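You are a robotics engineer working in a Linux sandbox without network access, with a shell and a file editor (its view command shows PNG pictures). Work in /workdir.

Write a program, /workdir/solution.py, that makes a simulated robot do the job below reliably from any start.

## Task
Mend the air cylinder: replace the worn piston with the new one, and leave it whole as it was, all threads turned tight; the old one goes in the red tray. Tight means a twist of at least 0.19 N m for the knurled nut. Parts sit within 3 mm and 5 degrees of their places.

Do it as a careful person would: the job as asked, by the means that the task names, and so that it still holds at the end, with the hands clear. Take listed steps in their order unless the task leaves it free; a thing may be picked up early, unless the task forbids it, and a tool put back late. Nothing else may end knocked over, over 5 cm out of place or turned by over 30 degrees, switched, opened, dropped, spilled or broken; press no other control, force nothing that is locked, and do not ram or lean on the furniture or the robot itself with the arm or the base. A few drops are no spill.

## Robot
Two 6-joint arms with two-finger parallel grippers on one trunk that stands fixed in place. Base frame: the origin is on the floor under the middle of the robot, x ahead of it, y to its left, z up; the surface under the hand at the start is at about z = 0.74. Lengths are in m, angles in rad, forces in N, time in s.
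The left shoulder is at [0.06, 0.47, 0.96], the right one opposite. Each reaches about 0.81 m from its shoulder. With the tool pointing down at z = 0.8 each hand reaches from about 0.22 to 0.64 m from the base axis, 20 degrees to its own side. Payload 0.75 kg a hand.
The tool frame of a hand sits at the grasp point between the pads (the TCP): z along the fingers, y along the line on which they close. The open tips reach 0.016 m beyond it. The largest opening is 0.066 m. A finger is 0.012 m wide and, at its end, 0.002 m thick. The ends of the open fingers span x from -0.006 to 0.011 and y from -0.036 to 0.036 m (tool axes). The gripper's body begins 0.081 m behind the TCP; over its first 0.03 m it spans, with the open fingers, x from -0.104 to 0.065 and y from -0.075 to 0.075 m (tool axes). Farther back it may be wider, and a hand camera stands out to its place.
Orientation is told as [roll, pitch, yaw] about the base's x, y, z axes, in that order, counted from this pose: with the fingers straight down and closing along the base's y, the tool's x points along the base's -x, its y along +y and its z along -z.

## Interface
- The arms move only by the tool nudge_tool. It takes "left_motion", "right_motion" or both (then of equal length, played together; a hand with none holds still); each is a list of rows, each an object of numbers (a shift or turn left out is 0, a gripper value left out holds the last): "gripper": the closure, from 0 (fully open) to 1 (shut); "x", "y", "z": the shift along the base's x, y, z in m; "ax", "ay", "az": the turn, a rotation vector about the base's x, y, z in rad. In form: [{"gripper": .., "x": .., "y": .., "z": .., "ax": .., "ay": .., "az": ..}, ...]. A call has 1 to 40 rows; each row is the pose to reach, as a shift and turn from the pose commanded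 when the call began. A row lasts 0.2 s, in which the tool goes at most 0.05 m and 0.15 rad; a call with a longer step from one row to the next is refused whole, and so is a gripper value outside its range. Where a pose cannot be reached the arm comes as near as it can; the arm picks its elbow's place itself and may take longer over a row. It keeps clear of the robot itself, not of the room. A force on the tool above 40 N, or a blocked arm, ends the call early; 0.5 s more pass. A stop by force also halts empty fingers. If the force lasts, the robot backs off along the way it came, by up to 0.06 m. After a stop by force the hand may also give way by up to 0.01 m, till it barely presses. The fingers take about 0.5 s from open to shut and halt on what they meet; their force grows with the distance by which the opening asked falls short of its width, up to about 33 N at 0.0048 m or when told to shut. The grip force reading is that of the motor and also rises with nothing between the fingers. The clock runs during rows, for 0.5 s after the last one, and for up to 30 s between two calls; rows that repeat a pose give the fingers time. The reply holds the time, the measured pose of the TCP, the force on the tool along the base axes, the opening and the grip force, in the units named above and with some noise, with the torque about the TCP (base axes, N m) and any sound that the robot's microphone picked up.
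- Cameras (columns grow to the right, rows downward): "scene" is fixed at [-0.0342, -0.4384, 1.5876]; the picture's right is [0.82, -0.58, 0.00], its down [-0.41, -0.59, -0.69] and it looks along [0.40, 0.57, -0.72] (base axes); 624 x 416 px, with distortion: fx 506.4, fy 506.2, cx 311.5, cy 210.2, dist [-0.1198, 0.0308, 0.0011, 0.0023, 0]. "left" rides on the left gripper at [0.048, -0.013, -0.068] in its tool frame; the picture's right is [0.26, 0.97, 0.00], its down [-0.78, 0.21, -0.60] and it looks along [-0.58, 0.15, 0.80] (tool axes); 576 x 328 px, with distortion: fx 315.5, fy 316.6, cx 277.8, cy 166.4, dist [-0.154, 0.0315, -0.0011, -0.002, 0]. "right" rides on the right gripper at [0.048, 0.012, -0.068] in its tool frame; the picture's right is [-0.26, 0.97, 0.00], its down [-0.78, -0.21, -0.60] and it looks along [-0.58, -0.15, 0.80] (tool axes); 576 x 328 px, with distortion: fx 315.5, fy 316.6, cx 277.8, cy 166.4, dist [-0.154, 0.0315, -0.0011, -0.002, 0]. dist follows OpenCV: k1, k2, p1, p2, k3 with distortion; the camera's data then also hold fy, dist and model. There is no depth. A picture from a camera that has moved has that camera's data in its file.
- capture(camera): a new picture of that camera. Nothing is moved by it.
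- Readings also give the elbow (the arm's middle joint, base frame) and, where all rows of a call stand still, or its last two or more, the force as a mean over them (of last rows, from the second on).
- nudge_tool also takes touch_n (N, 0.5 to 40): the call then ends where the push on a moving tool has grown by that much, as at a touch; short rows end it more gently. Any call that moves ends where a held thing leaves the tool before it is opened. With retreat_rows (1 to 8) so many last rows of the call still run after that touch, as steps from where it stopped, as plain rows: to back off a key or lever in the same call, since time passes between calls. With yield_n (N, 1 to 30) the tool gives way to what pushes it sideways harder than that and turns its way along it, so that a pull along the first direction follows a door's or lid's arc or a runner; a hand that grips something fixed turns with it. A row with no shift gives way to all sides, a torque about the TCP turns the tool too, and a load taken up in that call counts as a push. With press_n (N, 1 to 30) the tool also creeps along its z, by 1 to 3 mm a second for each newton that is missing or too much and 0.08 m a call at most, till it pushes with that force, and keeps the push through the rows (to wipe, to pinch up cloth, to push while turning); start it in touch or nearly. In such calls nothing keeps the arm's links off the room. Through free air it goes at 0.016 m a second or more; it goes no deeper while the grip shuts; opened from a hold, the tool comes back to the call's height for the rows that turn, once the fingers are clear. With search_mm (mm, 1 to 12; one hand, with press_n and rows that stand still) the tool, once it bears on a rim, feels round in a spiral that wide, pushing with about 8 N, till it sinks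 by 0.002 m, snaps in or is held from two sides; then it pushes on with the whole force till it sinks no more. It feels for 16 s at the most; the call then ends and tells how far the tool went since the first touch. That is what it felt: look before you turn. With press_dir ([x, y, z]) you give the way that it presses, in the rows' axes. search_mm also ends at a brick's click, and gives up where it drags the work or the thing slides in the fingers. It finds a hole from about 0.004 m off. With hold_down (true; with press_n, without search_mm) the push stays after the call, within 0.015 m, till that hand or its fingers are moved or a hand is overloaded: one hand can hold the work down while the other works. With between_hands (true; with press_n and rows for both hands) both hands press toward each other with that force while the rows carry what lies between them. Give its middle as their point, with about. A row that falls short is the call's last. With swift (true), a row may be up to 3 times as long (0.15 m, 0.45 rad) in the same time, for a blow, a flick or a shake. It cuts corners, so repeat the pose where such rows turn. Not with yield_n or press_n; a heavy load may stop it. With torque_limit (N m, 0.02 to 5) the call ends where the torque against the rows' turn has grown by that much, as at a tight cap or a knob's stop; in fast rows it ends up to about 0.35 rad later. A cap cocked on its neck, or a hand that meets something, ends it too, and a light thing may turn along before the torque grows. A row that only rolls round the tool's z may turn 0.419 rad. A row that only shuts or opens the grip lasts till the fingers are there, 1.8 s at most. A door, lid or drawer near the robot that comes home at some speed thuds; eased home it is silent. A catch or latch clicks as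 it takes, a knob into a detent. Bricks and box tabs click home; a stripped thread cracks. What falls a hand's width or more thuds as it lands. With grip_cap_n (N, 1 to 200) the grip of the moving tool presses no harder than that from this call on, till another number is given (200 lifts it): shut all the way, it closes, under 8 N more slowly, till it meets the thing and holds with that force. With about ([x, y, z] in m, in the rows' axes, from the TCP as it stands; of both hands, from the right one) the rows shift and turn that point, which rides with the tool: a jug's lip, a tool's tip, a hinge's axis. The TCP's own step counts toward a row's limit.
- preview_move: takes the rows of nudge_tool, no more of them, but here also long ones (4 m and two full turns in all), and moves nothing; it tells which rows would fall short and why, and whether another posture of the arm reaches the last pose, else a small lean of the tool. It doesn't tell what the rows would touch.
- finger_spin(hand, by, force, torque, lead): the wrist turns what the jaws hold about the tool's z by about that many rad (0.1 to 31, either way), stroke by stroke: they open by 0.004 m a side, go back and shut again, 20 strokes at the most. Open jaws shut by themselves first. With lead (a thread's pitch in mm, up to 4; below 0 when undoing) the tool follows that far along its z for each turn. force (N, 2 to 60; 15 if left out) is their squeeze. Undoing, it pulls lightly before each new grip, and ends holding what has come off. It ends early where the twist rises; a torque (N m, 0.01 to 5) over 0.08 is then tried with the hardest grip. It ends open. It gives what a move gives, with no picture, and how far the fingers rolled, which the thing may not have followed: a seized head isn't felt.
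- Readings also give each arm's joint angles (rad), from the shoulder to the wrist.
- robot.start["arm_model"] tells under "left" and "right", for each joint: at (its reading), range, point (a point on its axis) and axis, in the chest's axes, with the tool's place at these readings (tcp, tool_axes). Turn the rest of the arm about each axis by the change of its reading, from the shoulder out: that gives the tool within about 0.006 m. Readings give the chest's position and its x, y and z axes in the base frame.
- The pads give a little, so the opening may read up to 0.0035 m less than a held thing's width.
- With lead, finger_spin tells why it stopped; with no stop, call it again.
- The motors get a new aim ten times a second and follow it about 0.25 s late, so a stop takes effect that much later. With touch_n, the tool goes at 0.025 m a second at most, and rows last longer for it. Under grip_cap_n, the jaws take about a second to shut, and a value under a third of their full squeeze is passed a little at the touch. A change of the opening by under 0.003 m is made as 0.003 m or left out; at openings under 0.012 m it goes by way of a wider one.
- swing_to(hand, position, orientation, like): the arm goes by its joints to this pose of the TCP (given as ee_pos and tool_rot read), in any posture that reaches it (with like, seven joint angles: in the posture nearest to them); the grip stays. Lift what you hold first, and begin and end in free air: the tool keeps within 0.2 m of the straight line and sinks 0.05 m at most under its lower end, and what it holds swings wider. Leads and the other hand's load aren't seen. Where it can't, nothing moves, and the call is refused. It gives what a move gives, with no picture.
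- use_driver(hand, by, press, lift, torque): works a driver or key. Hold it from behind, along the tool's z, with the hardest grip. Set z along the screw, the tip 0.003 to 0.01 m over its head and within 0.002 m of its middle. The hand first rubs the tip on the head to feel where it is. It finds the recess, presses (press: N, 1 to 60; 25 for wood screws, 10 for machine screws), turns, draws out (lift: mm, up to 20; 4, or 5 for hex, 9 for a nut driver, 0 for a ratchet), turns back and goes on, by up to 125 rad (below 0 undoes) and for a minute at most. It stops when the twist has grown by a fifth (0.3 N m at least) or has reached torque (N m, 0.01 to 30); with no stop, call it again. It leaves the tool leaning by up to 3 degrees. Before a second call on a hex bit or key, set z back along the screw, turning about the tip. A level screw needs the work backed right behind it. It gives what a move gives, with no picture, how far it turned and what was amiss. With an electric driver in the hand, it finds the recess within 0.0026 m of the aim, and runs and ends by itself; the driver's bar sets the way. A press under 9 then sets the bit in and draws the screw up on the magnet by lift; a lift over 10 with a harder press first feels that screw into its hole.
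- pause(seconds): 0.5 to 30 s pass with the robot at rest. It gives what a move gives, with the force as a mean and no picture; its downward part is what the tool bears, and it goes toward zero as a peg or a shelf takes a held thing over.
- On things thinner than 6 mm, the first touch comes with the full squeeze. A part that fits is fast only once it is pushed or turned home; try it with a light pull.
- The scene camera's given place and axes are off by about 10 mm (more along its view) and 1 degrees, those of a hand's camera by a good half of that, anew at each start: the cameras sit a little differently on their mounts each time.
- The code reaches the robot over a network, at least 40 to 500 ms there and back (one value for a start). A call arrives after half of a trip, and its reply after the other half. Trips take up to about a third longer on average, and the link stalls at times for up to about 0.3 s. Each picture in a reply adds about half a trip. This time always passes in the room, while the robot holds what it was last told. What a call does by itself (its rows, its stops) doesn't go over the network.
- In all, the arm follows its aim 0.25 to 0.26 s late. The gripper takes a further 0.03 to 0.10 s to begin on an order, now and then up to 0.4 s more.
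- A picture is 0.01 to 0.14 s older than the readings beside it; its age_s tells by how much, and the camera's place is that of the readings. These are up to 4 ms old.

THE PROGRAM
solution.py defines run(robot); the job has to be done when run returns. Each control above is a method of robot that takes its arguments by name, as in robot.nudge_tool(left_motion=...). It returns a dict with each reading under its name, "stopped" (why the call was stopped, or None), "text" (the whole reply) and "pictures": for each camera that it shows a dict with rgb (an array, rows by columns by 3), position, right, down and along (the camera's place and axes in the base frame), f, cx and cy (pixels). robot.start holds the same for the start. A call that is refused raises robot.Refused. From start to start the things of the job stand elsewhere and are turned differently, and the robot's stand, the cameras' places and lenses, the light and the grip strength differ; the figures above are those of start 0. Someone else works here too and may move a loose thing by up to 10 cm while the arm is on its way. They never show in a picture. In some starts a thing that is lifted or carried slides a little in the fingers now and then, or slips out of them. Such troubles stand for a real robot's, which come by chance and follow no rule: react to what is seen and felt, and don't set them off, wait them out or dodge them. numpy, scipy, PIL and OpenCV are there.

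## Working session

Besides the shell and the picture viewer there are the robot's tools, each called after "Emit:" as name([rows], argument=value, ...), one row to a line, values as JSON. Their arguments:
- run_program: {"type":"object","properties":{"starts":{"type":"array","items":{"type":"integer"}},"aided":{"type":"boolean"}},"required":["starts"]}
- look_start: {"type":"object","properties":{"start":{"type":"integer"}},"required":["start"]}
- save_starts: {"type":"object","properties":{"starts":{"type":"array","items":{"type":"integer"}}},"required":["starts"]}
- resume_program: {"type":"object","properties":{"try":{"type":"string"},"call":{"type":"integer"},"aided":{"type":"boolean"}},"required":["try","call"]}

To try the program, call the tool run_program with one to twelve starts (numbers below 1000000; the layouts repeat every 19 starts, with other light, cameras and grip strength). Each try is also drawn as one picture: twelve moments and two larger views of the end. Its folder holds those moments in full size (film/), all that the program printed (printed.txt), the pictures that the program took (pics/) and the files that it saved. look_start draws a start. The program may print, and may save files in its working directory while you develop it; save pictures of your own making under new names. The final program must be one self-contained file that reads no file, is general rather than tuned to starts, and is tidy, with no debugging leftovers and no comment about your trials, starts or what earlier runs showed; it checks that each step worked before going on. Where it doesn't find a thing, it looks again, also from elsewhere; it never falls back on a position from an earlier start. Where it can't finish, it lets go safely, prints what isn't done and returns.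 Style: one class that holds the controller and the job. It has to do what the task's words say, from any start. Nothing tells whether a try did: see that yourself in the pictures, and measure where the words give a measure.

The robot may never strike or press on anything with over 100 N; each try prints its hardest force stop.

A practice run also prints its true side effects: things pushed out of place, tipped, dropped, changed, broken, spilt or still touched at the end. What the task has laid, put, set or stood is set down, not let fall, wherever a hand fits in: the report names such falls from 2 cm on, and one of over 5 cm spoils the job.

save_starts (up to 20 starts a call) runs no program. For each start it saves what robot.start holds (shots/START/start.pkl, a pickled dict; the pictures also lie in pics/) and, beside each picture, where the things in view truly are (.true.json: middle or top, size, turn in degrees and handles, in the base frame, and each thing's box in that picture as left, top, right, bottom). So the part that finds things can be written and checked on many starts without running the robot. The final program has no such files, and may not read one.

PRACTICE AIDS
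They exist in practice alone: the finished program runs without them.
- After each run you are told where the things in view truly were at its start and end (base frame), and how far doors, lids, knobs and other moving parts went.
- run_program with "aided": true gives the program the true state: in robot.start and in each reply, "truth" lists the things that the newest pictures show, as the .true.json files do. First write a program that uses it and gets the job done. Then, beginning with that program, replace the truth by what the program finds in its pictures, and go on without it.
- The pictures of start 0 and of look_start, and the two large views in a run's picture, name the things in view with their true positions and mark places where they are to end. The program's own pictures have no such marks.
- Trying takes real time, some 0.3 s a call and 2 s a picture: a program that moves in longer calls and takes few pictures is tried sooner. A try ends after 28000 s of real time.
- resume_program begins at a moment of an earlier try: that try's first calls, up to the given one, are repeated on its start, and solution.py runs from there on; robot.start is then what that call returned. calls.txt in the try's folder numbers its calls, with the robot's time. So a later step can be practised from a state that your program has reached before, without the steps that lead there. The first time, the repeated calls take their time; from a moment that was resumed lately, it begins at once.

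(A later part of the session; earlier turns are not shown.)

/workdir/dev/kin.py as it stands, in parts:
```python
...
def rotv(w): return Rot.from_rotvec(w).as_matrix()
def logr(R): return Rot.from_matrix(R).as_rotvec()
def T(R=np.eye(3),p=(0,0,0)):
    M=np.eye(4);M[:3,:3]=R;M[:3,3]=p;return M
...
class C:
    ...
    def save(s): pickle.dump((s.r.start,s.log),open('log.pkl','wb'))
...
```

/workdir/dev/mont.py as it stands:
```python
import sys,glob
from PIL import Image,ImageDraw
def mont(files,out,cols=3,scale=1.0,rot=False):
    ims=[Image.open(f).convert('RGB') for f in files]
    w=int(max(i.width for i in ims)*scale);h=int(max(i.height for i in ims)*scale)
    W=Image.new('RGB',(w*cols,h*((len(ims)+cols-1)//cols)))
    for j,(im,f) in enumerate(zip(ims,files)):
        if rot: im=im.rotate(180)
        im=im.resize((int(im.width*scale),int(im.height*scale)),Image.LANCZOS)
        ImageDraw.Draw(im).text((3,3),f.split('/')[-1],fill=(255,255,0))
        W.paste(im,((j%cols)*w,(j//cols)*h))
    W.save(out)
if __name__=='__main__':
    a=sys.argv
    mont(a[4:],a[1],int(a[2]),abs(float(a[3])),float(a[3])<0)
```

Emit:
run_program(starts=[0,4,6], aided=true)

```text
start 0: the program ran to its end; ended at 199 s after 125 calls; force stops 0; side effects: none; picture: runs/003_start0/film.png
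truly, at the start (base frame, m): new piston middle [0.231, 0.255, 0.802], turned -117.0 degrees; cylinder head middle [0.326, -0.01, 0.839], turned -90.0 degrees; knurled nut middle [0.288, 0.028, 0.846], turned -90.0 degrees; knurled nut middle [0.364, 0.028, 0.846], turned -90.0 degrees; knurled nut middle [0.288, -0.048, 0.846], turned -90.0 degrees; knurled nut middle [0.364, -0.048, 0.846], turned -90.0 degrees; worn piston middle [0.326, -0.01, 0.832], turned -90.0 degrees; red tray top [0.376, 0.187, 0.744], turned -95.0 degrees; red tray middle [0.376, 0.187, 0.755], turned -95.0 degrees; cylinder leaflet middle [0.635, -0.053, 0.873], turned -79.0 degrees; black plug middle [0.412, 0.365, 0.746], turned -90.0 degrees; black lead middle [0.288, 0.39, 0.743]; black plug middle [0.412, 0.415, 0.746], turned -90.0 degrees; black plug middle [0.412, 0.465, 0.746], turned -90.0 degrees; black lead middle [0.288, 0.49, 0.743]; black plug middle [0.412, 0.515, 0.746], turned -90.0 degrees
truly, at the end (base frame, m): new piston middle [0.231, 0.255, 0.802], turned -117.0 degrees; cylinder head middle [0.326, -0.01, 0.839], turned -90.0 degrees; knurled nut middle [0.288, 0.028, 0.846], turned -90.0 degrees; knurled nut middle [0.364, 0.028, 0.846], turned -90.0 degrees; knurled nut middle [0.288, -0.048, 0.846], turned -90.0 degrees; knurled nut middle [0.364, -0.048, 0.846], turned -90.0 degrees; worn piston middle [0.326, -0.01, 0.832], turned -90.0 degrees; red tray top [0.376, 0.187, 0.744], turned -95.0 degrees; black lead middle [0.288, 0.39, 0.743]; black plug middle [0.412, 0.365, 0.746], turned -90.0 degrees; black plug middle [0.412, 0.415, 0.746], turned -90.0 degrees; black lead middle [0.288, 0.49, 0.743]; black plug middle [0.412, 0.465, 0.746],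 turned -90.0 degrees; red tray middle [0.376, 0.187, 0.755], turned -95.0 degrees; black plug middle [0.412, 0.515, 0.746], turned -90.0 degrees; black plug middle [0.412, 0.564, 0.746], turned -90.0 degrees
3236] [-0.0013 -0.0278 -0.0004  0.0002 -0.0055 -0.0006] None [1.8, -3.1, -0.5]
left [ 1.0604  0.3426  1.4707 -0.0915  1.1267 -0.9686] [ 0.0024 -0.0084 -0.0093 -0.0025 -0.0023  0.0034] None [-2.4, 3.3, -0.7]
left [ 0.99    0.5438  1.1689  0.0811  1.3445 -1.5048] [-0.003  -0.0062 -0.0161  0.0041  0.0025 -0.0018] None [-1.9, 3.2, -1.4]
left [ 1.1411  0.303   1.5473 -0.2052  0.9353 -0.4221] [ 0.0011 -0.03   -0.0097  0.0008  0.0053 -0.0031] None [2.0, -4.4, -0.1]
left [ 1.169   0.2429  1.6706 -0.0973  0.8742  1.3973] [ 0.003  -0.0331 -0.0014  0.0037 -0.0018 -0.0027] None [0.8, -2.5, -0.9]
left [ 1.1129  0.725   0.7822 -0.0804  1.6727 -0.8547] [ 0.0029 -0.015   0.0002 -0.0034 -0.0083 -0.0017] None [-3.8, 4.5, -1.7]
left [ 1.016   0.2615  1.6677  0.1182  0.9067 -0.325 ] [-0.     -0.0315  0.0027  0.0012 -0.0083  0.005 ] None [2.7, -2.2, -0.6]
left [ 1.107   0.2645  1.6356 -0.1447  0.9012 -0.1179] [ 0.     -0.0265 -0.0174 -0.0017  0.0002  0.0021] None [0.2, 0.6, -1.1]
left [ 1.0933  0.4598  1.2524 -0.049   1.3562 -0.1992] [-0.0047 -0.0032 -0.0216  0.003   0.0092 -0.0072] None [-0.9, 3.0, -1.5]
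left [ 1.0756  0.3934  1.406  -0.0745  1.0468 -0.8866] [-0.0014 -0.0376  0.006  -0.0015 -0.0092 -0.0016] None [2.8, -4.1, 0.3]
left [ 1.0439  0.4257  1.2958  0.0495  1.349  -0.2599] [-0.0011 -0.0053 -0.0152 -0.0015  0.      0.0041] None [-1.3, 1.8, -1.0]
left [ 1.0867  0.8046  0.699  -0.0763  1.6274 -1.4181] [ 0.0047 -0.0124 -0.006  -0.0013 -0.0026 -0.0011] None [-2.2, 4.9, -1.1]
left [ 1.1886  0.6208  1.0673 -0.0972  1.4092  1.2273] [ 0.0036 -0.0402  0.0063 -0.0032 -0.0008  0.0073] None [2.5, -5.4, -0.8]
left [ 0.9228  0.2248  1.7539  0.1698  0.7943 -1.4398] [-0.0042 -0.0322  0.0069  0.0078 -0.0067 -0.0118] None [1.9, -2.4, -0.3]
left [ 1.1075  0.6795  0.9051 -0.1348  1.4658 -1.617 ] [ 0.0025 -0.0135 -0.0039 -0.0008 -0.0042  0.001 ] None [-1.8, 5.0, -0.8]
left [ 0.955   0.4658  1.2543  0.1063  1.3275 -0.7856] [-0.     -0.0402  0.0103  0.0033 -0.0095  0.0014] None [3.2, -3.9, 0.0]
left [ 1.1297  0.6947  0.9146 -0.1329  1.5425  0.9889] [ 0.0027 -0.0103 -0.0104 -0.0019 -0.0025  0.0049] None [-2.5, 4.5, -0.8]
left [ 1.1781  0.6702  0.8939 -0.1275  1.6078  0.1192] [ 0.0031 -0.0348 -0.0141 -0.0015  0.0018 -0.0028] None [0.2, 0.4, -1.3]
left [ 1.0411  0.5763  1.0937 -0.0667  1.29   -1.6929] [-0.0009 -0.0327 -0.0043 -0.0017 -0.003  -0.0019] None [0.5, -2.3, 1.1]
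left [1.139  0.3561 1.5243 0.0177 0.9215 1.2709] [ 0.005  -0.0299 -0.0077 -0.0033  0.0015  0.0039] None [1.9, -3.9, -0.1]

start 4: the program ran to its end; ended at 247 s after 125 calls; force stops 0; side effects: none; picture: runs/003_start4/film.png
truly, at the start (base frame, m): new piston middle [0.347, 0.23, 0.802], turned 67.0 degrees; cylinder head middle [0.426, 0.04, 0.839], turned -90.0 degrees; knurled nut middle [0.388, 0.078, 0.846], turned -90.0 degrees; knurled nut middle [0.464, 0.078, 0.846], turned -90.0 degrees; knurled nut middle [0.388, 0.002, 0.846], turned -90.0 degrees; knurled nut middle [0.464, 0.002, 0.846], turned -90.0 degrees; worn piston middle [0.426, 0.04, 0.832], turned -90.0 degrees; red tray top [0.505, 0.247, 0.744], turned -102.0 degrees; red tray middle [0.505, 0.247, 0.755], turned -102.0 degrees; black lead middle [0.388, 0.44, 0.743]; black plug middle [0.512, 0.415, 0.746], turned -90.0 degrees; black plug middle [0.512, 0.465, 0.746], turned -90.0 degrees; black lead middle [0.388, 0.54, 0.743]; black plug middle [0.512, 0.515, 0.746], turned -90.0 degrees; black plug middle [0.512, 0.565, 0.746], turned -90.0 degrees; cylinder leaflet middle [0.75, 0.124, 0.873], turned -104.0 degrees
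truly, at the end (base frame, m): new piston middle [0.347, 0.23, 0.802], turned 67.0 degrees; cylinder head middle [0.426, 0.04, 0.839], turned -90.0 degrees; knurled nut middle [0.388, 0.078, 0.846], turned -90.0 degrees; knurled nut middle [0.464, 0.078, 0.846], turned -90.0 degrees; knurled nut middle [0.388, 0.002, 0.846], turned -90.0 degrees; knurled nut middle [0.464, 0.002, 0.846], turned -90.0 degrees; worn piston middle [0.426, 0.04, 0.832], turned -90.0 degrees; red tray top [0.505, 0.247, 0.744], turned -102.0 degrees; black lead middle [0.388, 0.44, 0.743]; black lead middle [0.388, 0.54, 0.743]; black plug middle [0.512, 0.415, 0.746], turned -90.0 degrees; red tray middle [0.505, 0.247, 0.755], turned -102.0 degrees; black plug middle [0.512, 0.465, 0.746], turned -90.0 degrees; black plug middle [0.512, 0.515, 0.746], turned -90.0 degrees; black plug middle [0.512, 0.565, 0.746], turned -90.0 degrees
-0.2359  1.0354  1.9248] [ 0.0011 -0.0285 -0.0045 -0.0069  0.0024  0.0048] None [0.9, -3.2, -0.3]
left [ 0.8968  0.4193  1.39   -0.0963  1.1544 -0.3977] [-0.0002 -0.0167 -0.01   -0.0003  0.0004  0.0033] None [-0.4, 0.4, -2.1]
left [ 0.9203  0.5418  1.1263 -0.0631  1.3066  0.7975] [ 0.0023 -0.0042 -0.0187  0.0019  0.0026  0.0035] None [-1.4, 1.3, 0.4]
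left [ 0.8168  0.7073  0.8917 -0.0385  1.5677 -0.8135] [-0.0022 -0.0087 -0.0123 -0.0005  0.0017 -0.0035] None [-3.0, 2.8, -0.8]
left [0.8184 0.7352 0.8327 0.08   1.5457 0.0161] [ 0.0014 -0.0138 -0.0123  0.     -0.0003  0.0061] None [0.9, -1.4, 1.1]
left [ 0.8922  0.7145  0.8001 -0.0759  1.5762 -0.7286] [ 0.0022 -0.0355 -0.0009  0.0011 -0.0048 -0.0026] None [3.8, -4.8, 0.4]
left [ 0.9321  0.4405  1.3002 -0.0862  1.1487  1.6311] [ 0.0021 -0.0345 -0.0038 -0.0062 -0.0013  0.0031] None [2.3, -2.1, -0.8]
left [ 0.8423  0.7861  0.6979 -0.0592  1.6332 -1.3625] [ 0.0023 -0.0049 -0.0211 -0.0072  0.0082 -0.0025] None [-3.3, 4.4, -0.7]
left [ 0.983   0.3232  1.6098 -0.2219  0.855   1.2205] [ 0.004  -0.0298 -0.0032 -0.0089 -0.004   0.0125] None [2.2, -2.6, -0.7]
left [ 0.8037  0.3113  1.5566  0.1073  0.924  -1.0172] [-0.0043 -0.0067 -0.0144  0.0043  0.004  -0.0032] None [-1.0, 2.4, 0.2]
left [ 0.7932  0.5418  1.1562  0.0351  1.2975 -1.2519] [-0.0008 -0.0082 -0.0148 -0.0049  0.0025 -0.0009] None [-3.2, 2.1, -0.5]
left [0.8314 0.4291 1.3757 0.1052 1.1196 0.9108] [ 0.0024 -0.0319 -0.0053  0.0002  0.0026  0.0028] None [2.9, -3.2, 0.2]
left [0.8234 0.4018 1.4443 0.0423 1.0543 0.2044] [-0.0026 -0.0332 -0.0027 -0.0027  0.0003 -0.0036] None [1.5, -2.1, -1.0]
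left [0.8346 0.6587 0.9257 0.1203 1.5439 1.1676] [-0.0034 -0.0013 -0.0253  0.0073  0.0119  0.0016] None [-2.9, 3.1, -1.1]
left [ 0.7763  0.7911  0.7215  0.1409  1.6111 -0.3014] [-0.0017 -0.0029 -0.0235  0.0009  0.0091 -0.0044] None [-3.5, 3.7, -0.8]
left [ 0.7506  0.7071  0.8329  0.1062  1.6228 -1.1235] [-0.0014 -0.0369 -0.0071  0.0002  0.0028 -0.0015] None [4.4, -3.2, 0.4]
left [ 0.7911  0.2727  1.6561  0.0099  0.8399 -0.6169] [ 0.0021 -0.0253 -0.0069 -0.0021 -0.0011  0.0011] None [3.1, -2.7, -0.1]
left [ 0.8234  0.441   1.3599  0.0543  1.1858 -0.6692] [-0.0006  0.001  -0.0221  0.0023  0.0078 -0.0012] None [-3.5, 1.4, -0.5]
left [ 0.9522  0.4448  1.2932 -0.0542  1.1502  1.4016] [ 0.0032 -0.0072 -0.0138 -0.0072  0.0032  0.0056] None [-2.9, 2.9, -0.4]
left [ 0.9893  0.5544  1.1338 -0.1594  1.3146  1.0465] [ 0.0033 -0.0026 -0.0182 -0.0054  0.0076 -0.0025] None [-1.7, 3.3, -0.8]

start 6: the program ran to its end; ended at 187 s after 125 calls; force stops 0; side effects: none; picture: runs/003_start6/film.png
truly, at the start (base frame, m): new piston middle [0.332, 0.175, 0.802], turned -71.0 degrees; cylinder head middle [0.426, -0.01, 0.839], turned -90.0 degrees; knurled nut middle [0.388, 0.028, 0.846], turned -90.0 degrees; knurled nut middle [0.464, 0.028, 0.846], turned -90.0 degrees; knurled nut middle [0.388, -0.048, 0.846], turned -90.0 degrees; knurled nut middle [0.464, -0.048, 0.846], turned -90.0 degrees; worn piston middle [0.426, -0.01, 0.832], turned -90.0 degrees; red tray top [0.489, 0.154, 0.744], turned -92.0 degrees; red tray middle [0.489, 0.154, 0.755], turned -92.0 degrees; black lead middle [0.388, 0.39, 0.743]; black plug middle [0.512, 0.365, 0.746], turned -90.0 degrees; black plug middle [0.512, 0.415, 0.746], turned -90.0 degrees
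truly, at the end (base frame, m): cylinder head middle [0.426, -0.01, 0.839], turned -90.0 degrees; knurled nut middle [0.388, 0.028, 0.846], turned -90.0 degrees; knurled nut middle [0.464, 0.028, 0.846], turned -90.0 degrees; knurled nut middle [0.388, -0.048, 0.846], turned -90.0 degrees; knurled nut middle [0.464, -0.048, 0.846], turned -90.0 degrees; worn piston middle [0.426, -0.01, 0.832], turned -90.0 degrees; black lead middle [0.388, 0.39, 0.743]; black lead middle [0.388, 0.49, 0.743]; black plug middle [0.512, 0.365, 0.746], turned -90.0 degrees; black plug middle [0.512, 0.415, 0.746], turned -90.0 degrees; black plug middle [0.512, 0.465, 0.746], turned -90.0 degrees; black plug middle [0.512, 0.515, 0.746], turned -90.0 degrees; red tray middle [0.489, 0.154, 0.755], turned -92.0 degrees; black plug middle [0.512, 0.564, 0.746], turned -90.0 degrees
-0.1328  0.9985 -0.1405] [ 0.0007 -0.0067 -0.0138 -0.0058 -0.0035  0.0075] None [-0.8, 2.7, -0.1]
left [ 0.945   0.6981  0.8444 -0.0477  1.5258 -0.2104] [-0.001  -0.0089 -0.0146 -0.0027  0.0038  0.0046] None [-2.7, 3.7, -0.7]
left [ 0.9289  0.5989  1.0655 -0.0693  1.1816 -0.8988] [-0.0011 -0.0381 -0.0045  0.0027 -0.0014 -0.0048] None [3.3, -3.4, 0.2]
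left [ 0.9006  0.6529  0.9133  0.0483  1.5042 -0.2501] [-0.0034 -0.0071 -0.0137  0.0063  0.0002  0.0049] None [-3.4, 3.4, -1.0]
left [ 0.7944  0.3926  1.4981  0.1491  0.8788 -1.3999] [-0.0016 -0.0314 -0.0059  0.0011  0.0008  0.0001] None [3.3, -3.0, 0.6]
left [ 0.8207  0.702   0.8488  0.1025  1.4948 -0.7566] [ 0.0017 -0.01   -0.0102  0.0015 -0.0012  0.0024] None [-2.2, 2.8, -0.7]
left [0.9854 0.5444 1.2172 0.0196 1.0407 1.2641] [ 0.0024 -0.0366 -0.0008 -0.0064 -0.0043  0.0091] None [2.5, -4.0, 0.1]
left [ 0.8951  0.4546  1.3269  0.0604  1.1033 -0.1432] [-0.0039 -0.0354  0.0009  0.0014 -0.0037 -0.0072] None [3.2, -2.4, 0.3]
left [ 0.9231  0.7558  0.8111 -0.0397  1.4148 -0.6751] [ 0.0031 -0.0072 -0.0159 -0.0017  0.0028 -0.0051] None [-3.1, 4.7, -1.0]
left [0.9213 0.5568 1.1468 0.0575 1.1834 0.1897] [ 0.0013 -0.0352 -0.0032  0.0055 -0.0016 -0.0003] None [3.2, -3.3, 0.2]
left [ 0.8499  0.6183  1.0103  0.0992  1.2821 -1.75  ] [-0.0031 -0.0067 -0.0127  0.0052  0.0011 -0.001 ] None [-2.9, 3.2, -0.6]
left [ 0.9482  0.561   1.155  -0.0924  1.2471 -0.4095] [ 0.0022 -0.034  -0.006   0.0006  0.0061  0.0005] None [2.7, -3.4, -0.2]
left [ 0.9702  0.7246  0.806  -0.0606  1.4436  0.785 ] [ 0.0032 -0.0084 -0.011   0.0004 -0.0014  0.001 ] None [-2.4, 4.2, -0.7]
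left [ 0.9808  0.593   1.0452 -0.0815  1.2504  1.6166] [ 0.0038 -0.042   0.0072 -0.0025 -0.0096  0.0026] None [3.6, -4.6, 0.3]
left [ 1.0271  0.4473  1.4124 -0.2051  0.9249  1.1891] [ 0.0021 -0.0327 -0.0026 -0.0031 -0.0041 -0.0029] None [1.7, -2.5, -0.9]
left [ 0.8625  0.44    1.3545  0.0999  0.9966 -1.0019] [-0.0035 -0.009  -0.0105  0.0059 -0.0014 -0.0019] None [-2.1, 2.3, -0.6]
left [ 0.8521  0.717   0.8495  0.0334  1.4288 -1.242 ] [-0.0009 -0.004  -0.0195 -0.0046  0.0098 -0.001 ] None [-3.0, 3.5, -0.5]
left [0.8878 0.5726 1.1367 0.1004 1.2144 0.9244] [ 0.0028 -0.0344 -0.0063 -0.0026 -0.0016  0.0014] None [2.3, -2.5, -0.5]
left [0.8805 0.5382 1.2195 0.0397 1.1424 0.2123] [-0.0025 -0.0378 -0.0005  0.0017 -0.0056 -0.0027] None [2.4, -4.0, -0.2]
left [ 0.8512  0.3955  1.4667  0.0065  0.9066 -0.6082] [-0.0018 -0.0335 -0.0013  0.0045 -0.0024 -0.0022] None [3.1, -4.4, -0.5]
```

```bash
cd /workdir; head -22 runs/003_start0/printed.txt | cut -c1-200; grep hyst runs/003_start6/printed.txt; P=runs/003_start6/pics; python3 dev/mont.py /tmp/a.png 4 0.8 $(ls $P/*_right.png | sed -n 2,21p)
```

```text
clock: 1.3
left_ee_pos: [0.301, 0.3482, 1.0456]
left_tool_rot: [0.009, 0.016, -0.002]
left_ft_force: [2.4, -1.5, 0.8]
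left_ft_torque: [0.03, 0.05, 0.01]
left_opening: 0.066
left_finger_force: 0.0
left_joint angles: [0.468, -0.279, 0.0, 1.915, 0.0, 1.525, 0.466]
left_elbow: [0.0369, 0.4819, 1.265]
right_ee_pos: [0.3401, -0.0909, 1.0047]
right_tool_rot: [-0.016, 0.011, 0.006]
right_ft_force: [0.0, 0.7, -0.4]
right_ft_torque: [-0.08, 0.05, 0.0]
right_opening: 0.066
right_finger_force: 0.0
right_joint angles: [0.934, 0.414, 0.0, 1.178, 0.0, 1.569, 0.929]
right_elbow: [0.1639, -0.329, 1.2111]
chest position: [-0.0002, -0.0001, 0.9597]
chest axes: [[1.0, 0.0, 0.0], [0.0, 1.0, 0.0], [0.0, 0.0, 1.0]]
clock: 3.0
left_ee_pos: [0.3006, 0.3484, 1.0453]
left_tool_rot: [0.009, 0.018, -0.002]
hyst 1 [0.0085 0.0388 0.0076 0.004  0.0059 0.0064] [ 0.0015 -0.0288  0.0024  0.006   0.0041  0.0036] [1.4, 1.6, 0.0] [0.09, -0.08, -0.04]
hyst 2 [0.0175 0.0388 0.0176 0.016  0.0159 0.0134] [ 0.0025 -0.0188  0.0024  0.004   0.0041  0.0066] [1.3, 1.7, 1.2] [0.06, -0.08, 0.01]
hyst 3 [0.0275 0.0388 0.0316 0.028  0.0249 0.0244] [ 0.0025 -0.0088 -0.0016  0.002   0.0051  0.0056] [-0.1, 0.7, 1.7] [0.06, -0.11, 0.01]
hyst 4 [0.0385 0.0478 0.0356 0.039  0.0389 0.0344] [ 0.0015 -0.0078  0.0044  0.001   0.0011  0.0056] [0.0, -0.2, -0.2] [0.07, -0.08, 0.0]
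hyst 3 [0.0345 0.0478 0.0376 0.028  0.0389 0.0314] [-0.0045 -0.0178 -0.0076  0.002  -0.0089 -0.0014] [-0.7, -1.0, -0.2] [0.0, 0.03, 0.0]
hyst 2 [0.0225 0.0478 0.0286 0.02   0.0319 0.0224] [-0.0025 -0.0278 -0.0086 -0.     -0.0119 -0.0024] [-1.0, -0.5, -0.8] [-0.02, 0.07, 0.01]
hyst 1 [0.0135 0.0428 0.0246 0.009  0.0159 0.0154] [-0.0035 -0.0328 -0.0146  0.001  -0.0059 -0.0054] [0.5, 0.3, -0.9] [-0.01, 0.08, -0.02]
hyst 0 [0.0015 0.0318 0.0166 0.004  0.0019 0.0034] [-0.0015 -0.0318 -0.0166 -0.004  -0.0019 -0.0034] [0.4, 1.7, -0.8] [-0.06, 0.07, -0.01]
hyst -1 [-0.0055  0.0248  0.0026 -0.01   -0.0011 -0.0076] [-0.0045 -0.0348 -0.0126 -0.     -0.0089 -0.0024] [0.4, 0.6, -1.5] [-0.05, 0.08, -0.07]
hyst -2 [-0.0175  0.0098 -0.0014 -0.022  -0.0201 -0.0176] [-0.0025 -0.0298 -0.0186  0.002   0.0001 -0.0024] [0.8, 1.5, -0.9] [-0.03, 0.08, 0.01]
hyst -3 [-0.0285  0.0048 -0.0184 -0.027  -0.0241 -0.0296] [-0.0015 -0.0348 -0.0116 -0.003  -0.0059 -0.0004] [1.1, 1.1, -1.1] [-0.01, 0.11, -0.01]
hyst -4 [-0.0335 -0.0022 -0.0294 -0.04   -0.0311 -0.0366] [-0.0065 -0.0378 -0.0106 -0.     -0.0089 -0.0034] [1.6, 0.4, -0.6] [0.0, 0.1, -0.01]
hyst -3 [-0.0315 -0.0022 -0.0294 -0.038  -0.0331 -0.0336] [ 0.0015 -0.0278 -0.0006  0.008   0.0031  0.0036] [1.0, 0.9, 0.0] [0.03, -0.05, -0.01]
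hyst -2 [-0.0225 -0.0022 -0.0224 -0.024  -0.0221 -0.0266] [ 0.0025 -0.0178  0.0024  0.004   0.0021  0.0066] [0.5, 1.3, 0.8] [0.04, -0.13, 0.04]
hyst -1 [-0.0125 -0.0022 -0.0094 -0.017  -0.0171 -0.0076] [ 0.0025 -0.0078 -0.0006  0.007   0.0071 -0.0024] [0.3, 0.2, 1.5] [0.03, -0.08, 0.0]
hyst 0 [-0.0015  0.0058 -0.0014 -0.003  -0.0011 -0.0036] [ 0.0015 -0.0058  0.0014  0.003   0.0011  0.0036] [0.2, 0.0, 1.2] [0.02, -0.08, 0.0]
```

View /tmp/a.png

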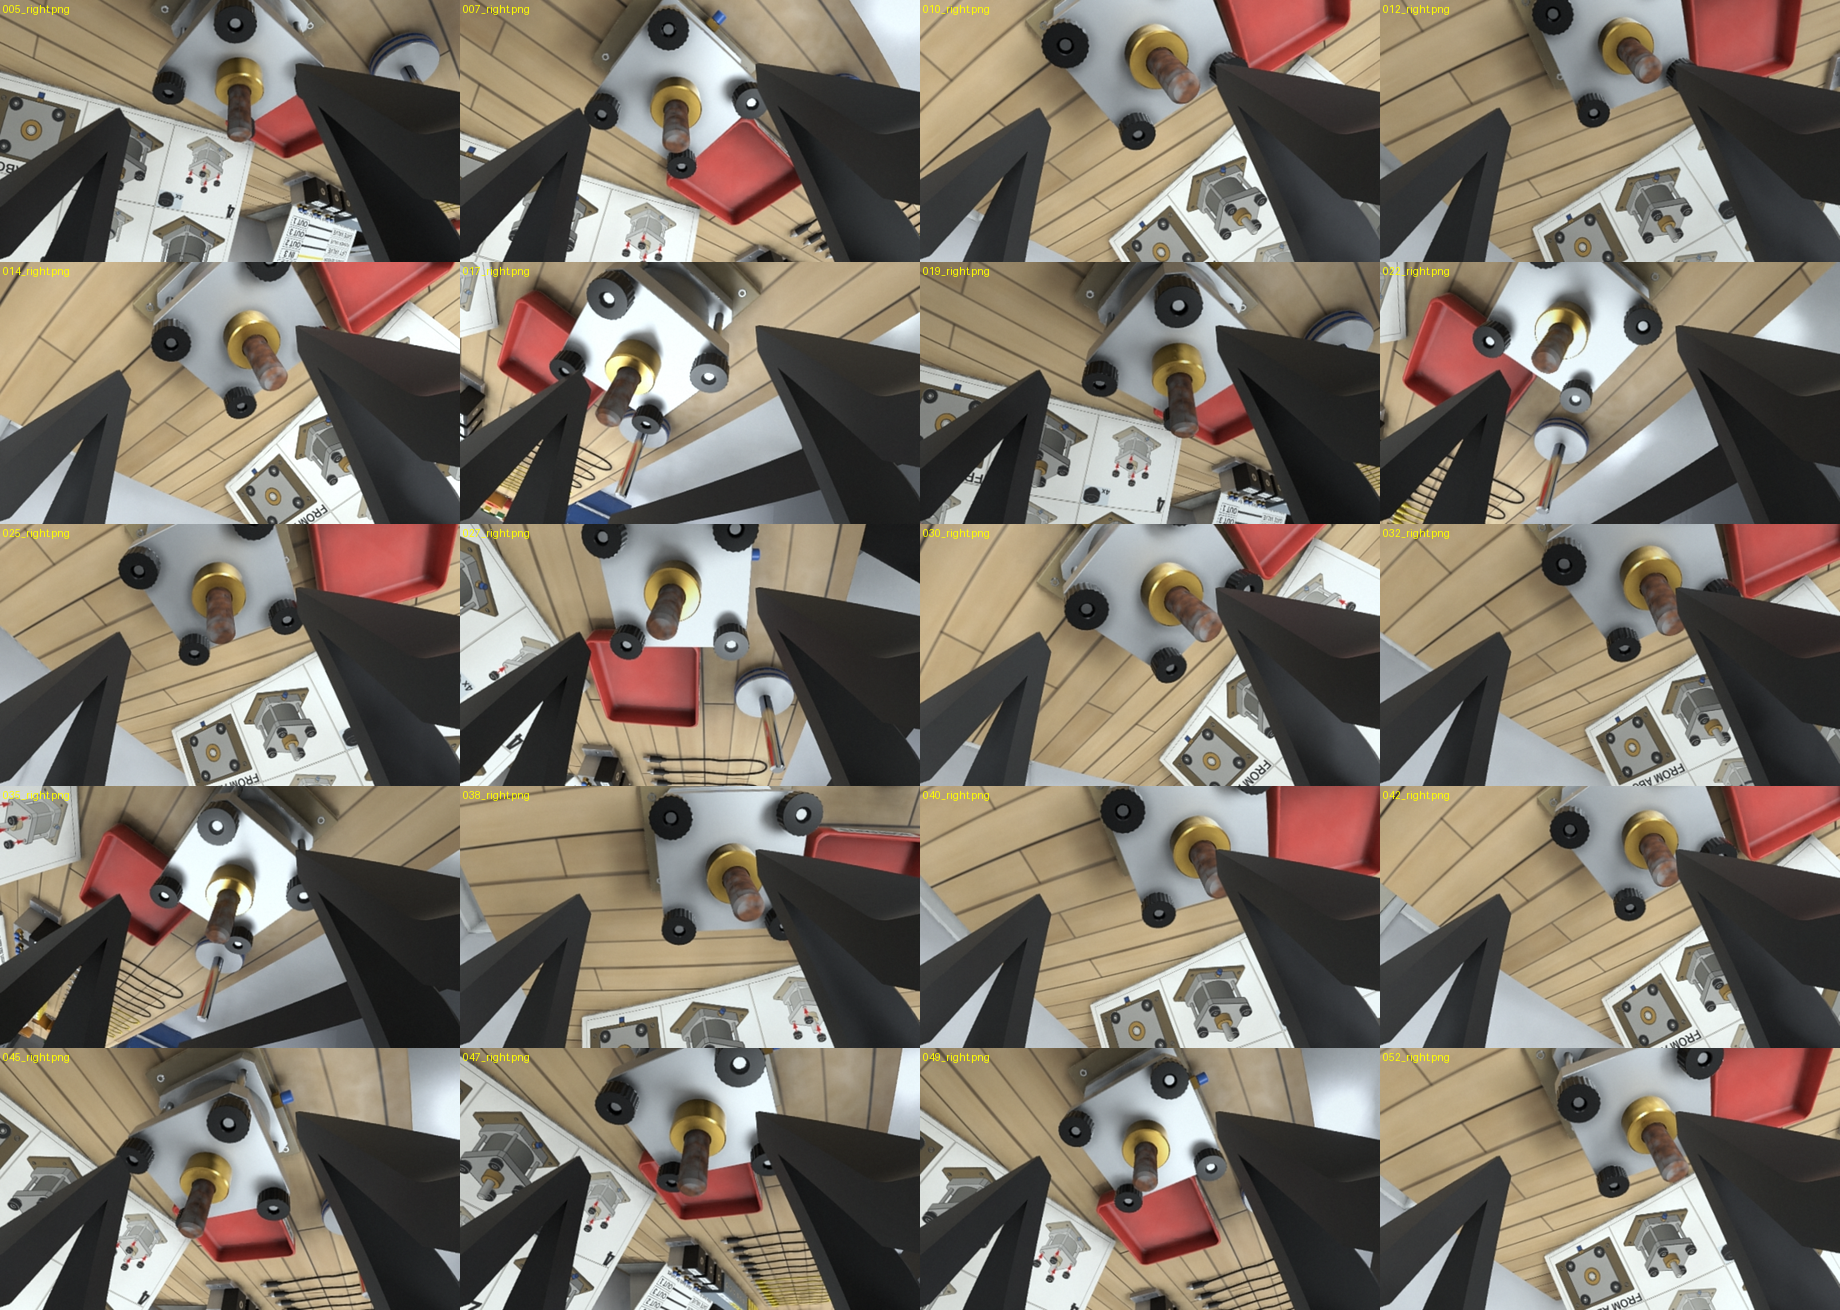

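```bash
cd /workdir; cat > dev/crop.py <<'EOF'
import sys
from PIL import Image
# usage: out scale file:x0,y0,x1,y1 ...
s=float(sys.argv[2]); ims=[]
for a in sys.argv[3:]:
    f,b=a.split(':'); b=tuple(map(int,b.split(',')))
    im=Image.open(f).convert('RGB').crop(b); im=im.point(lambda v:int(255*(v/255)**0.7)); ims.append(im.resize((int(im.width*s),int(im.height*s)),Image.BICUBIC))
W=Image.new('RGB',(sum(i.width for i in ims),max(i.height for i in ims)));x=0
for i in ims: W.paste(i,(x,0));x+=i.width
W.save(sys.argv[1])
EOF
P=runs/003_start6/pics; python3 dev/crop.py /tmp/a.png 3.5 $P/045_right.png:140,0,410,240 $P/017_right.png:100,0,380,240
```

```text
(no output)
```

View /tmp/a.png

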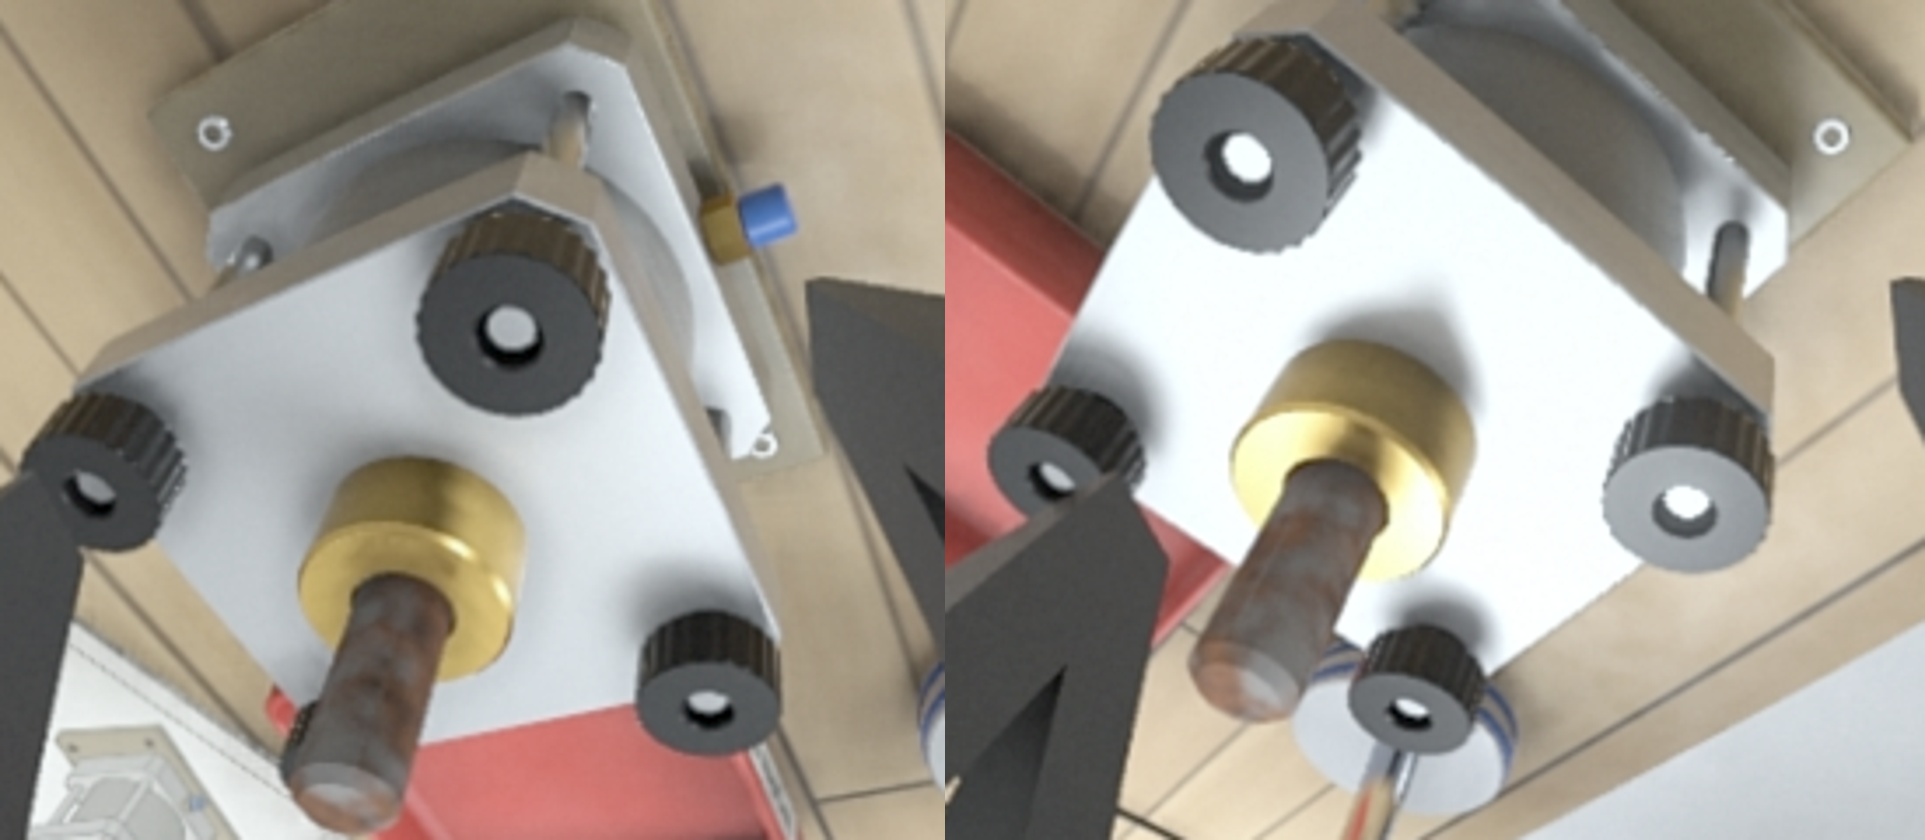

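```bash
cd /workdir && cat > dev/vis.py <<'EOF'
import cv2
def inv(M):
    return T(M[:3,:3].T,-M[:3,:3].T@M[:3,3])
def app(M,P): return P@M[:3,:3].T+M[:3,3]
def twist(x): return T(rotv(x[3:6]),x[:3])
def untwist(M): return np.r_[M[:3,3],logr(M[:3,:3])]
class Pic:
    def __init__(s,p):
        s.rgb=p['rgb']; s.K=(p['f'],p['fy'],p['cx'],p['cy']); s.dist=np.array(p['dist'],float)
        s.pose=T(Rot.from_matrix(np.array([p['right'],p['down'],p['along']]).T).as_matrix(),p['position'])
        s.img=cv2.GaussianBlur(s.rgb.astype(np.float32),(0,0),0.7)
        s.h,s.w=s.rgb.shape[:2]
    def px(s,P):
        z=np.maximum(P[...,2],1e-3); x=P[...,0]/z;y=P[...,1]/z
        r=np.minimum(x*x+y*y,2.5); k1,k2,p1,p2,k3=s.dist; g=1+r*(k1+r*(k2+r*k3))
        return np.stack([s.K[0]*(x*g+2*p1*x*y+p2*(r+2*x*x))+s.K[2],s.K[1]*(y*g+p1*(r+2*y*y)+2*p2*x*y)+s.K[3]],-1)
    def ray(s,u):
        K=np.array([[s.K[0],0,s.K[2]],[0,s.K[1],s.K[3]],[0,0,1]])
        v=cv2.undistortPointsIter(np.asarray(u,float).reshape(-1,1,2),K,s.dist,None,None,(3,30,1e-9)).reshape(-1,2)
        return np.c_[v,np.ones(len(v))]
    def sample(s,u,img=None):
        u=u.astype(np.float32)
        return cv2.remap(s.img if img is None else img,u[...,0],u[...,1],cv2.INTER_LINEAR,borderMode=cv2.BORDER_REPLICATE)
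    def edges(s,u,n,W,pol):
        st=np.arange(-W-1,W+1.01,0.5); t=n[:,::-1]*[1,-1]
        pr=sum(s.sample(u[:,None]+st[None,:,None]*n[:,None]+k*t[:,None]) for k in (-1,0,1))/3
        d=(pr[:,2:]-pr[:,:-2]); st=st[1:-1]
        g=np.sqrt((d**2).mean(2))
        g=np.where(pol[:,None]*d.sum(2)<0,0.0,g)
        pk=(g[:,1:-1]>=g[:,2:])&(g[:,1:-1]>g[:,:-2])
        sc=pk*np.sqrt(g[:,1:-1])*np.exp(-0.5*(st[1:-1]/(0.7*W))**2)
        k=sc.argmax(1)+1; i=np.arange(len(u))
        a,b,c=g[i,k-1],g[i,k],g[i,k+1]
        off=st[k]+0.25*(a-c)/np.minimum(a-2*b+c,-1e-6)
        return off,np.where(sc.max(1)>0,b,0)
# shapes: ('cyl',x,y,r,z0,z1,pol) ('prism',poly,z0,z1) ('ring',x,y,r,z,pol)
def planes(sh):
    if sh[0]=='cyl':
        _,x,y,r,z0,z1=sh[:6]; a=np.arange(24)*np.pi/12; n=np.c_[np.cos(a),np.sin(a)]; d=n@[x,y]+r*0.99
    else:
        _,poly,z0,z1=sh[:4]; e=np.roll(poly,-1,0)-poly; n=e[:,::-1]*[1,-1]; n/=np.linalg.norm(n,axis=1)[:,None]; d=(n*poly).sum(1)
    return np.r_[np.c_[n,np.zeros(len(n))],[[0,0,1],[0,0,-1]]],np.r_[d,z1,-z0]
def hidden(P,eye,shapes,grow=-0.0003):
    h=np.zeros(len(P),bool); D=P-eye
    for sh in shapes:
        if sh[0]=='ring': continue
        N,d=planes(sh); num=d+grow-N@eye; den=D@N.T
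        t=num/np.where(np.abs(den)<1e-12,1e-12,den)
        lo=np.where(den<0,t,0).max(1); hi=np.where(den>=0,t,1).min(1)
        h|=np.minimum(hi,1)>np.maximum(lo,0)
    return h
def outline(shapes,eye,step=0.0025,counts=None):
    P=[];Tn=[];pol=[];ids=[]
    def add(p,t,q,k): P.append(p);Tn.append(np.broadcast_to(t,p.shape));pol.append(np.broadcast_to(q,len(p)));ids.append(np.full(len(p),k))
    def line(a,b,q,k,n=None):
        n=n or max(1,int(np.linalg.norm(b-a)/step)); f=(np.arange(n)+.5)/n
        add(a+f[:,None]*(b-a),(b-a)/np.linalg.norm(b-a),q,k)
    for k,sh in enumerate(shapes):
        if sh[0] in('cyl','ring'):
            x,y,r=sh[1:4]; q=sh[-1]; n=max(12,int(round(2*np.pi*round(r,3)/step))) if counts is None else counts[k]
            a=np.arange(n)*2*np.pi/n; o=np.c_[np.cos(a),np.sin(a),0*a]; t=np.c_[-np.sin(a),np.cos(a),0*a]
            if sh[0]=='ring': add(o*r+[x,y,sh[4]],t,q,k); continue
            z0,z1=sh[4:6]; v=eye[:2]-[x,y]; dist=np.linalg.norm(v)
            front=o[:,:2]@v>r
            add(o*r+[x,y,z1],t,np.where(front,0,q),k); add(o*r+[x,y,z0],t,q,k)
            for sg in (1,-1):
                b=np.arctan2(v[1],v[0])+sg*np.arccos(min(1,r/dist)); e=np.array([x+r*np.cos(b),y+r*np.sin(b)])
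                ends=np.r_[e,z0],np.r_[e,z1]
                line(*ends[::sg],q,k,None if counts is None else counts[k]//4)
        else:
            _,poly,z0,z1=sh[:4]
            for a,b in zip(poly,np.roll(poly,-1,0)):
                for z in (z0,z1): line(np.r_[a,z],np.r_[b,z],0,k,None if counts is None else (counts[k] if np.linalg.norm(a-b)>0.03 else 3))
    return np.concatenate(P),np.concatenate(Tn),np.concatenate(pol),np.concatenate(ids)
def octagon(a,c,b=None):
    b=b or a
    return np.array([[a,-b+c],[a,b-c],[a-c,b],[-a+c,b],[-a,b-c],[-a,-b+c],[-a+c,-b],[a-c,-b]])
def normals(pic,M,P,Tn):
    u=pic.px(app(M,P)); t=pic.px(app(M,P+1e-4*Tn))-u; L=np.linalg.norm(t,axis=1)+1e-9
    return u,np.c_[-t[:,1],t[:,0]]/L[:,None]
EOF
cat > dev/an1.py <<'EOF'
exec(open('/workdir/dev/kin.py').read()); exec(open('/workdir/dev/vis.py').read())
import glob
from scipy.optimize import least_squares
G=dict(nr=.0125,nz0=.104,nz1=.115,hole=.0043,stud=.003,studz=.112,pa=.05,pc=.008,pz0=.082,pz1=.098,br=.016,bz=.116,rr=.008,rz=.153,ba=.05,bc=.008,bz0=.006,bz1=.026,fx=.056,fy=.07,fz=.006,sp=.038)
def model(G):
    S=[];N=[]
    for x in(-1,1):
        for y in(-1,1):
            c=(x*G['sp'],y*G['sp'])
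            S+=[('cyl',*c,G['nr'],G['nz0'],G['nz1'],1),('ring',*c,G['hole'],G['nz1'],0)];N+=[32,12]
    S+=[('prism',octagon(G['pa'],G['pc']),G['pz0'],G['pz1']),('cyl',0,0,G['br'],G['pz1'],G['bz'],0),('cyl',0,0,G['rr'],G['bz'],G['rz'],0),
        ('prism',octagon(G['ba'],G['bc']),G['bz0'],G['bz1']),('prism',np.array([[1,-1],[1,1],[-1,1],[-1,-1.]])*[G['fx'],G['fy']],0,G['fz'])]
    N+=[24,36,28,16,20]
    return S,N
def fmask(pic,h):
    g=pic.img.mean(2); m=np.zeros(g.shape,np.uint8)
    polys=[[(0,200),(180,105),(215,160),(190,328),(0,328)],[(350,55),(576,75),(576,328),(470,328),(350,110)]]
    for p in polys:
        p=np.array(p)
        if h=='left': p[:,0]=555-p[:,0]; p[p[:,0]>=555,0]=576
        cv2.fillPoly(m,[p],1)
    return m
def visible(pic,M,S,N,mask):
    eye=inv(M)[:3,3]; P,Tn,pol,ids=outline(S,eye,counts=N)
    u,n=normals(pic,M,P,Tn)
    ok=~hidden(P,eye,S)&(u[:,0]>3)&(u[:,1]>3)&(u[:,0]<pic.w-4)&(u[:,1]<pic.h-4)
    ui=np.clip(u.round().astype(int),0,[pic.w-1,pic.h-1]); ok&=mask[ui[:,1],ui[:,0]]==0
    return P,Tn,pol,ids,u,n,ok
def coarse(pic,M,S,N,mask,R=50):
    g=cv2.GaussianBlur(pic.img,(0,0),1.5); gx=cv2.Sobel(g,-1,1,0)/8;gy=cv2.Sobel(g,-1,0,1)/8
    maps=[]
    mag=np.sqrt((gx**2+gy**2).mean(2))
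    for k in range(16):
        a=k*np.pi/8; d=gx*np.cos(a)+gy*np.sin(a); e=np.sqrt((d**2).mean(2)); m=(e/(mag+1e-3))**4*mag/(mag+4); m[mask>0]=0.15
        maps.append((np.pad(m,R,constant_values=0.15),np.pad(np.where(d.sum(2)>0,m,0),R,constant_values=0.15)))
    best=[]
    c=np.array([0,0,.105])
    for yaw in (-.08,-.04,0,.04,.08):
        for sc in (.92,.96,1,1.04,1.08):
            M1=M@twist(np.r_[0,0,0,0,0,yaw]); M1[:3,3]+=app(M,c)*(sc-1)
            P,Tn,pol,ids,u,n,ok=visible(pic,M1,S,N,mask*0); ok&=ids<11
            acc=0
            k=np.round(np.arctan2(n[:,1],n[:,0])/(np.pi/8)).astype(int)%16
            for (x,y),kk,q in zip(u[ok].round().astype(int),k[ok],pol[ok]): acc=acc+maps[kk][int(q)][y:y+2*R+1:2,x:x+2*R+1:2]
            acc=acc/ok.sum(); j=np.unravel_index(acc.argmax(),acc.shape); d=np.array(j[::-1])*2-R
            u0=pic.px(app(M1,c)); a,b=pic.ray([u0,u0+d]); w=np.cross(a,b)/np.linalg.norm(a)/np.linalg.norm(b)
            best.append((acc.max(),T(rotv(w))@M1))
    best.sort(key=lambda b:-b[0]); return best
def refine(pic,M,S,N,mask,Ws=(10,8,6,4,3,2.5,2),sel=99):
    for W in Ws:
        P,Tn,pol,ids,u,n,ok=visible(pic,M,S,N,mask); ok&=ids<sel
        P,u,n=P[ok],u[ok],n[ok]
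        off,g=pic.edges(u,n,W,pol[ok]); w0=g/(g+8)*(g>2)
        J=np.stack([((pic.px(app(M@twist(e*1e-5),P))-u)*n).sum(1)/1e-5 for e in np.eye(6)],1)
        x=np.zeros(6)
        for it in range(4):
            r=off-J@x; w=w0/(1+(r/(W/4))**2)
            x=np.linalg.solve(J.T@(J*w[:,None])+np.diag([1e4]*3+[1e2]*3),J.T@(w*off))
        M=M@twist(x)
    return M,((np.abs(r)<1)&(g>2)).mean(),(ok,u+off[:,None]*n,n,w0)
def draw(pic,M,S,N,mask,sc=3):
    P,Tn,pol,ids,u,n,ok=visible(pic,M,S,N,mask)
    im=cv2.resize((255*(pic.rgb/255.)**.7).astype(np.uint8),None,fx=sc,fy=sc,interpolation=cv2.INTER_CUBIC)
    for p in u[ok]: cv2.circle(im,tuple(np.round((p+.5)*sc-.5).astype(int)),1,(0,255,0),-1)
    return im
def load(run):
    start,log=pickle.load(open(run+'/log.pkl','rb')); out=[]
    cyl=np.array([t for t in start['truth'] if t['name']=='cylinder head'][0]['centre']); cyl[2]=.74
    for name,k,rep,cmd in log:
        if name=='capture': h=k['camera']; out.append(dict(h=h,pic=Pic(rep['pictures'][h]),rep=last,cmd=cmd[h],cyl=cyl))
        else: last=rep
    return start,out
if __name__=='__main__':
    S,N=model(G); allv=[]
    for run in sorted(glob.glob('runs/003*')):
        start,V=load(run)
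        for v in V:
            pic=v['pic']; mask=fmask(pic,v['h']); M0=inv(pic.pose)@T(p=v['cyl'])
            c=coarse(pic,M0,S,N,mask,70)
            M,q,_=max((refine(pic,b[1],S,N,mask,sel=11) for b in c[:3]),key=lambda r:r[1])
            v['M']=M;v['q']=q;v['run']=run; allv.append(M)
        print(run,np.round([v['q'] for v in V],2))
    pickle.dump(allv,open('/tmp/M.pkl','wb'))
    ims=[draw(v['pic'],v['M'],S,N,fmask(v['pic'],v['h']),3)[:750,380:1300] for v in (V[0],V[5],V[16],V[30])]
    cv2.imwrite('/tmp/a.png',np.vstack([np.hstack(ims[:2]),np.hstack(ims[2:])])[...,::-1])
EOF
time python3 dev/an1.py
```

```text
runs/003_start0 [0.69 0.64 0.66 0.72 0.69 0.7  0.71 0.74 0.7  0.7  0.73 0.68 0.66 0.78 0.71 0.69 0.72 0.7  0.77 0.74 0.69 0.66 0.72 0.71 0.69 0.68 0.72 0.74 0.76 0.76 0.6  0.74 0.71 0.75 0.76 0.71 0.81 0.78 0.73
 0.69 0.79 0.76 0.77 0.75 0.71 0.67 0.77 0.77 0.71 0.73 0.78 0.72]
runs/003_start4 [0.73 0.69 0.69 0.7  0.71 0.69 0.72 0.7  0.71 0.66 0.74 0.64 0.7  0.72 0.68 0.72 0.69 0.72 0.7  0.74 0.73 0.76 0.68 0.68 0.76 0.74 0.73 0.8  0.78 0.82 0.78 0.81 0.75 0.77 0.81 0.82 0.72 0.83 0.74
 0.81 0.78 0.82 0.8  0.81 0.76 0.73 0.8  0.81 0.79 0.74 0.79 0.78]
runs/003_start6 [0.71 0.71 0.66 0.64 0.78 0.75 0.68 0.71 0.75 0.68 0.69 0.7  0.76 0.73 0.73 0.69 0.71 0.68 0.74 0.73 0.75 0.75 0.73 0.75 0.67 0.74 0.69 0.79 0.75 0.77 0.77 0.69 0.72 0.74 0.68 0.75 0.76 0.8  0.69
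 0.66 0.75 0.7  0.75 0.73 0.7  0.71 0.77 0.75 0.72 0.73 0.72 0.74]
real	5m29.301s
user	4m53.058s
sys	0m28.569s
```

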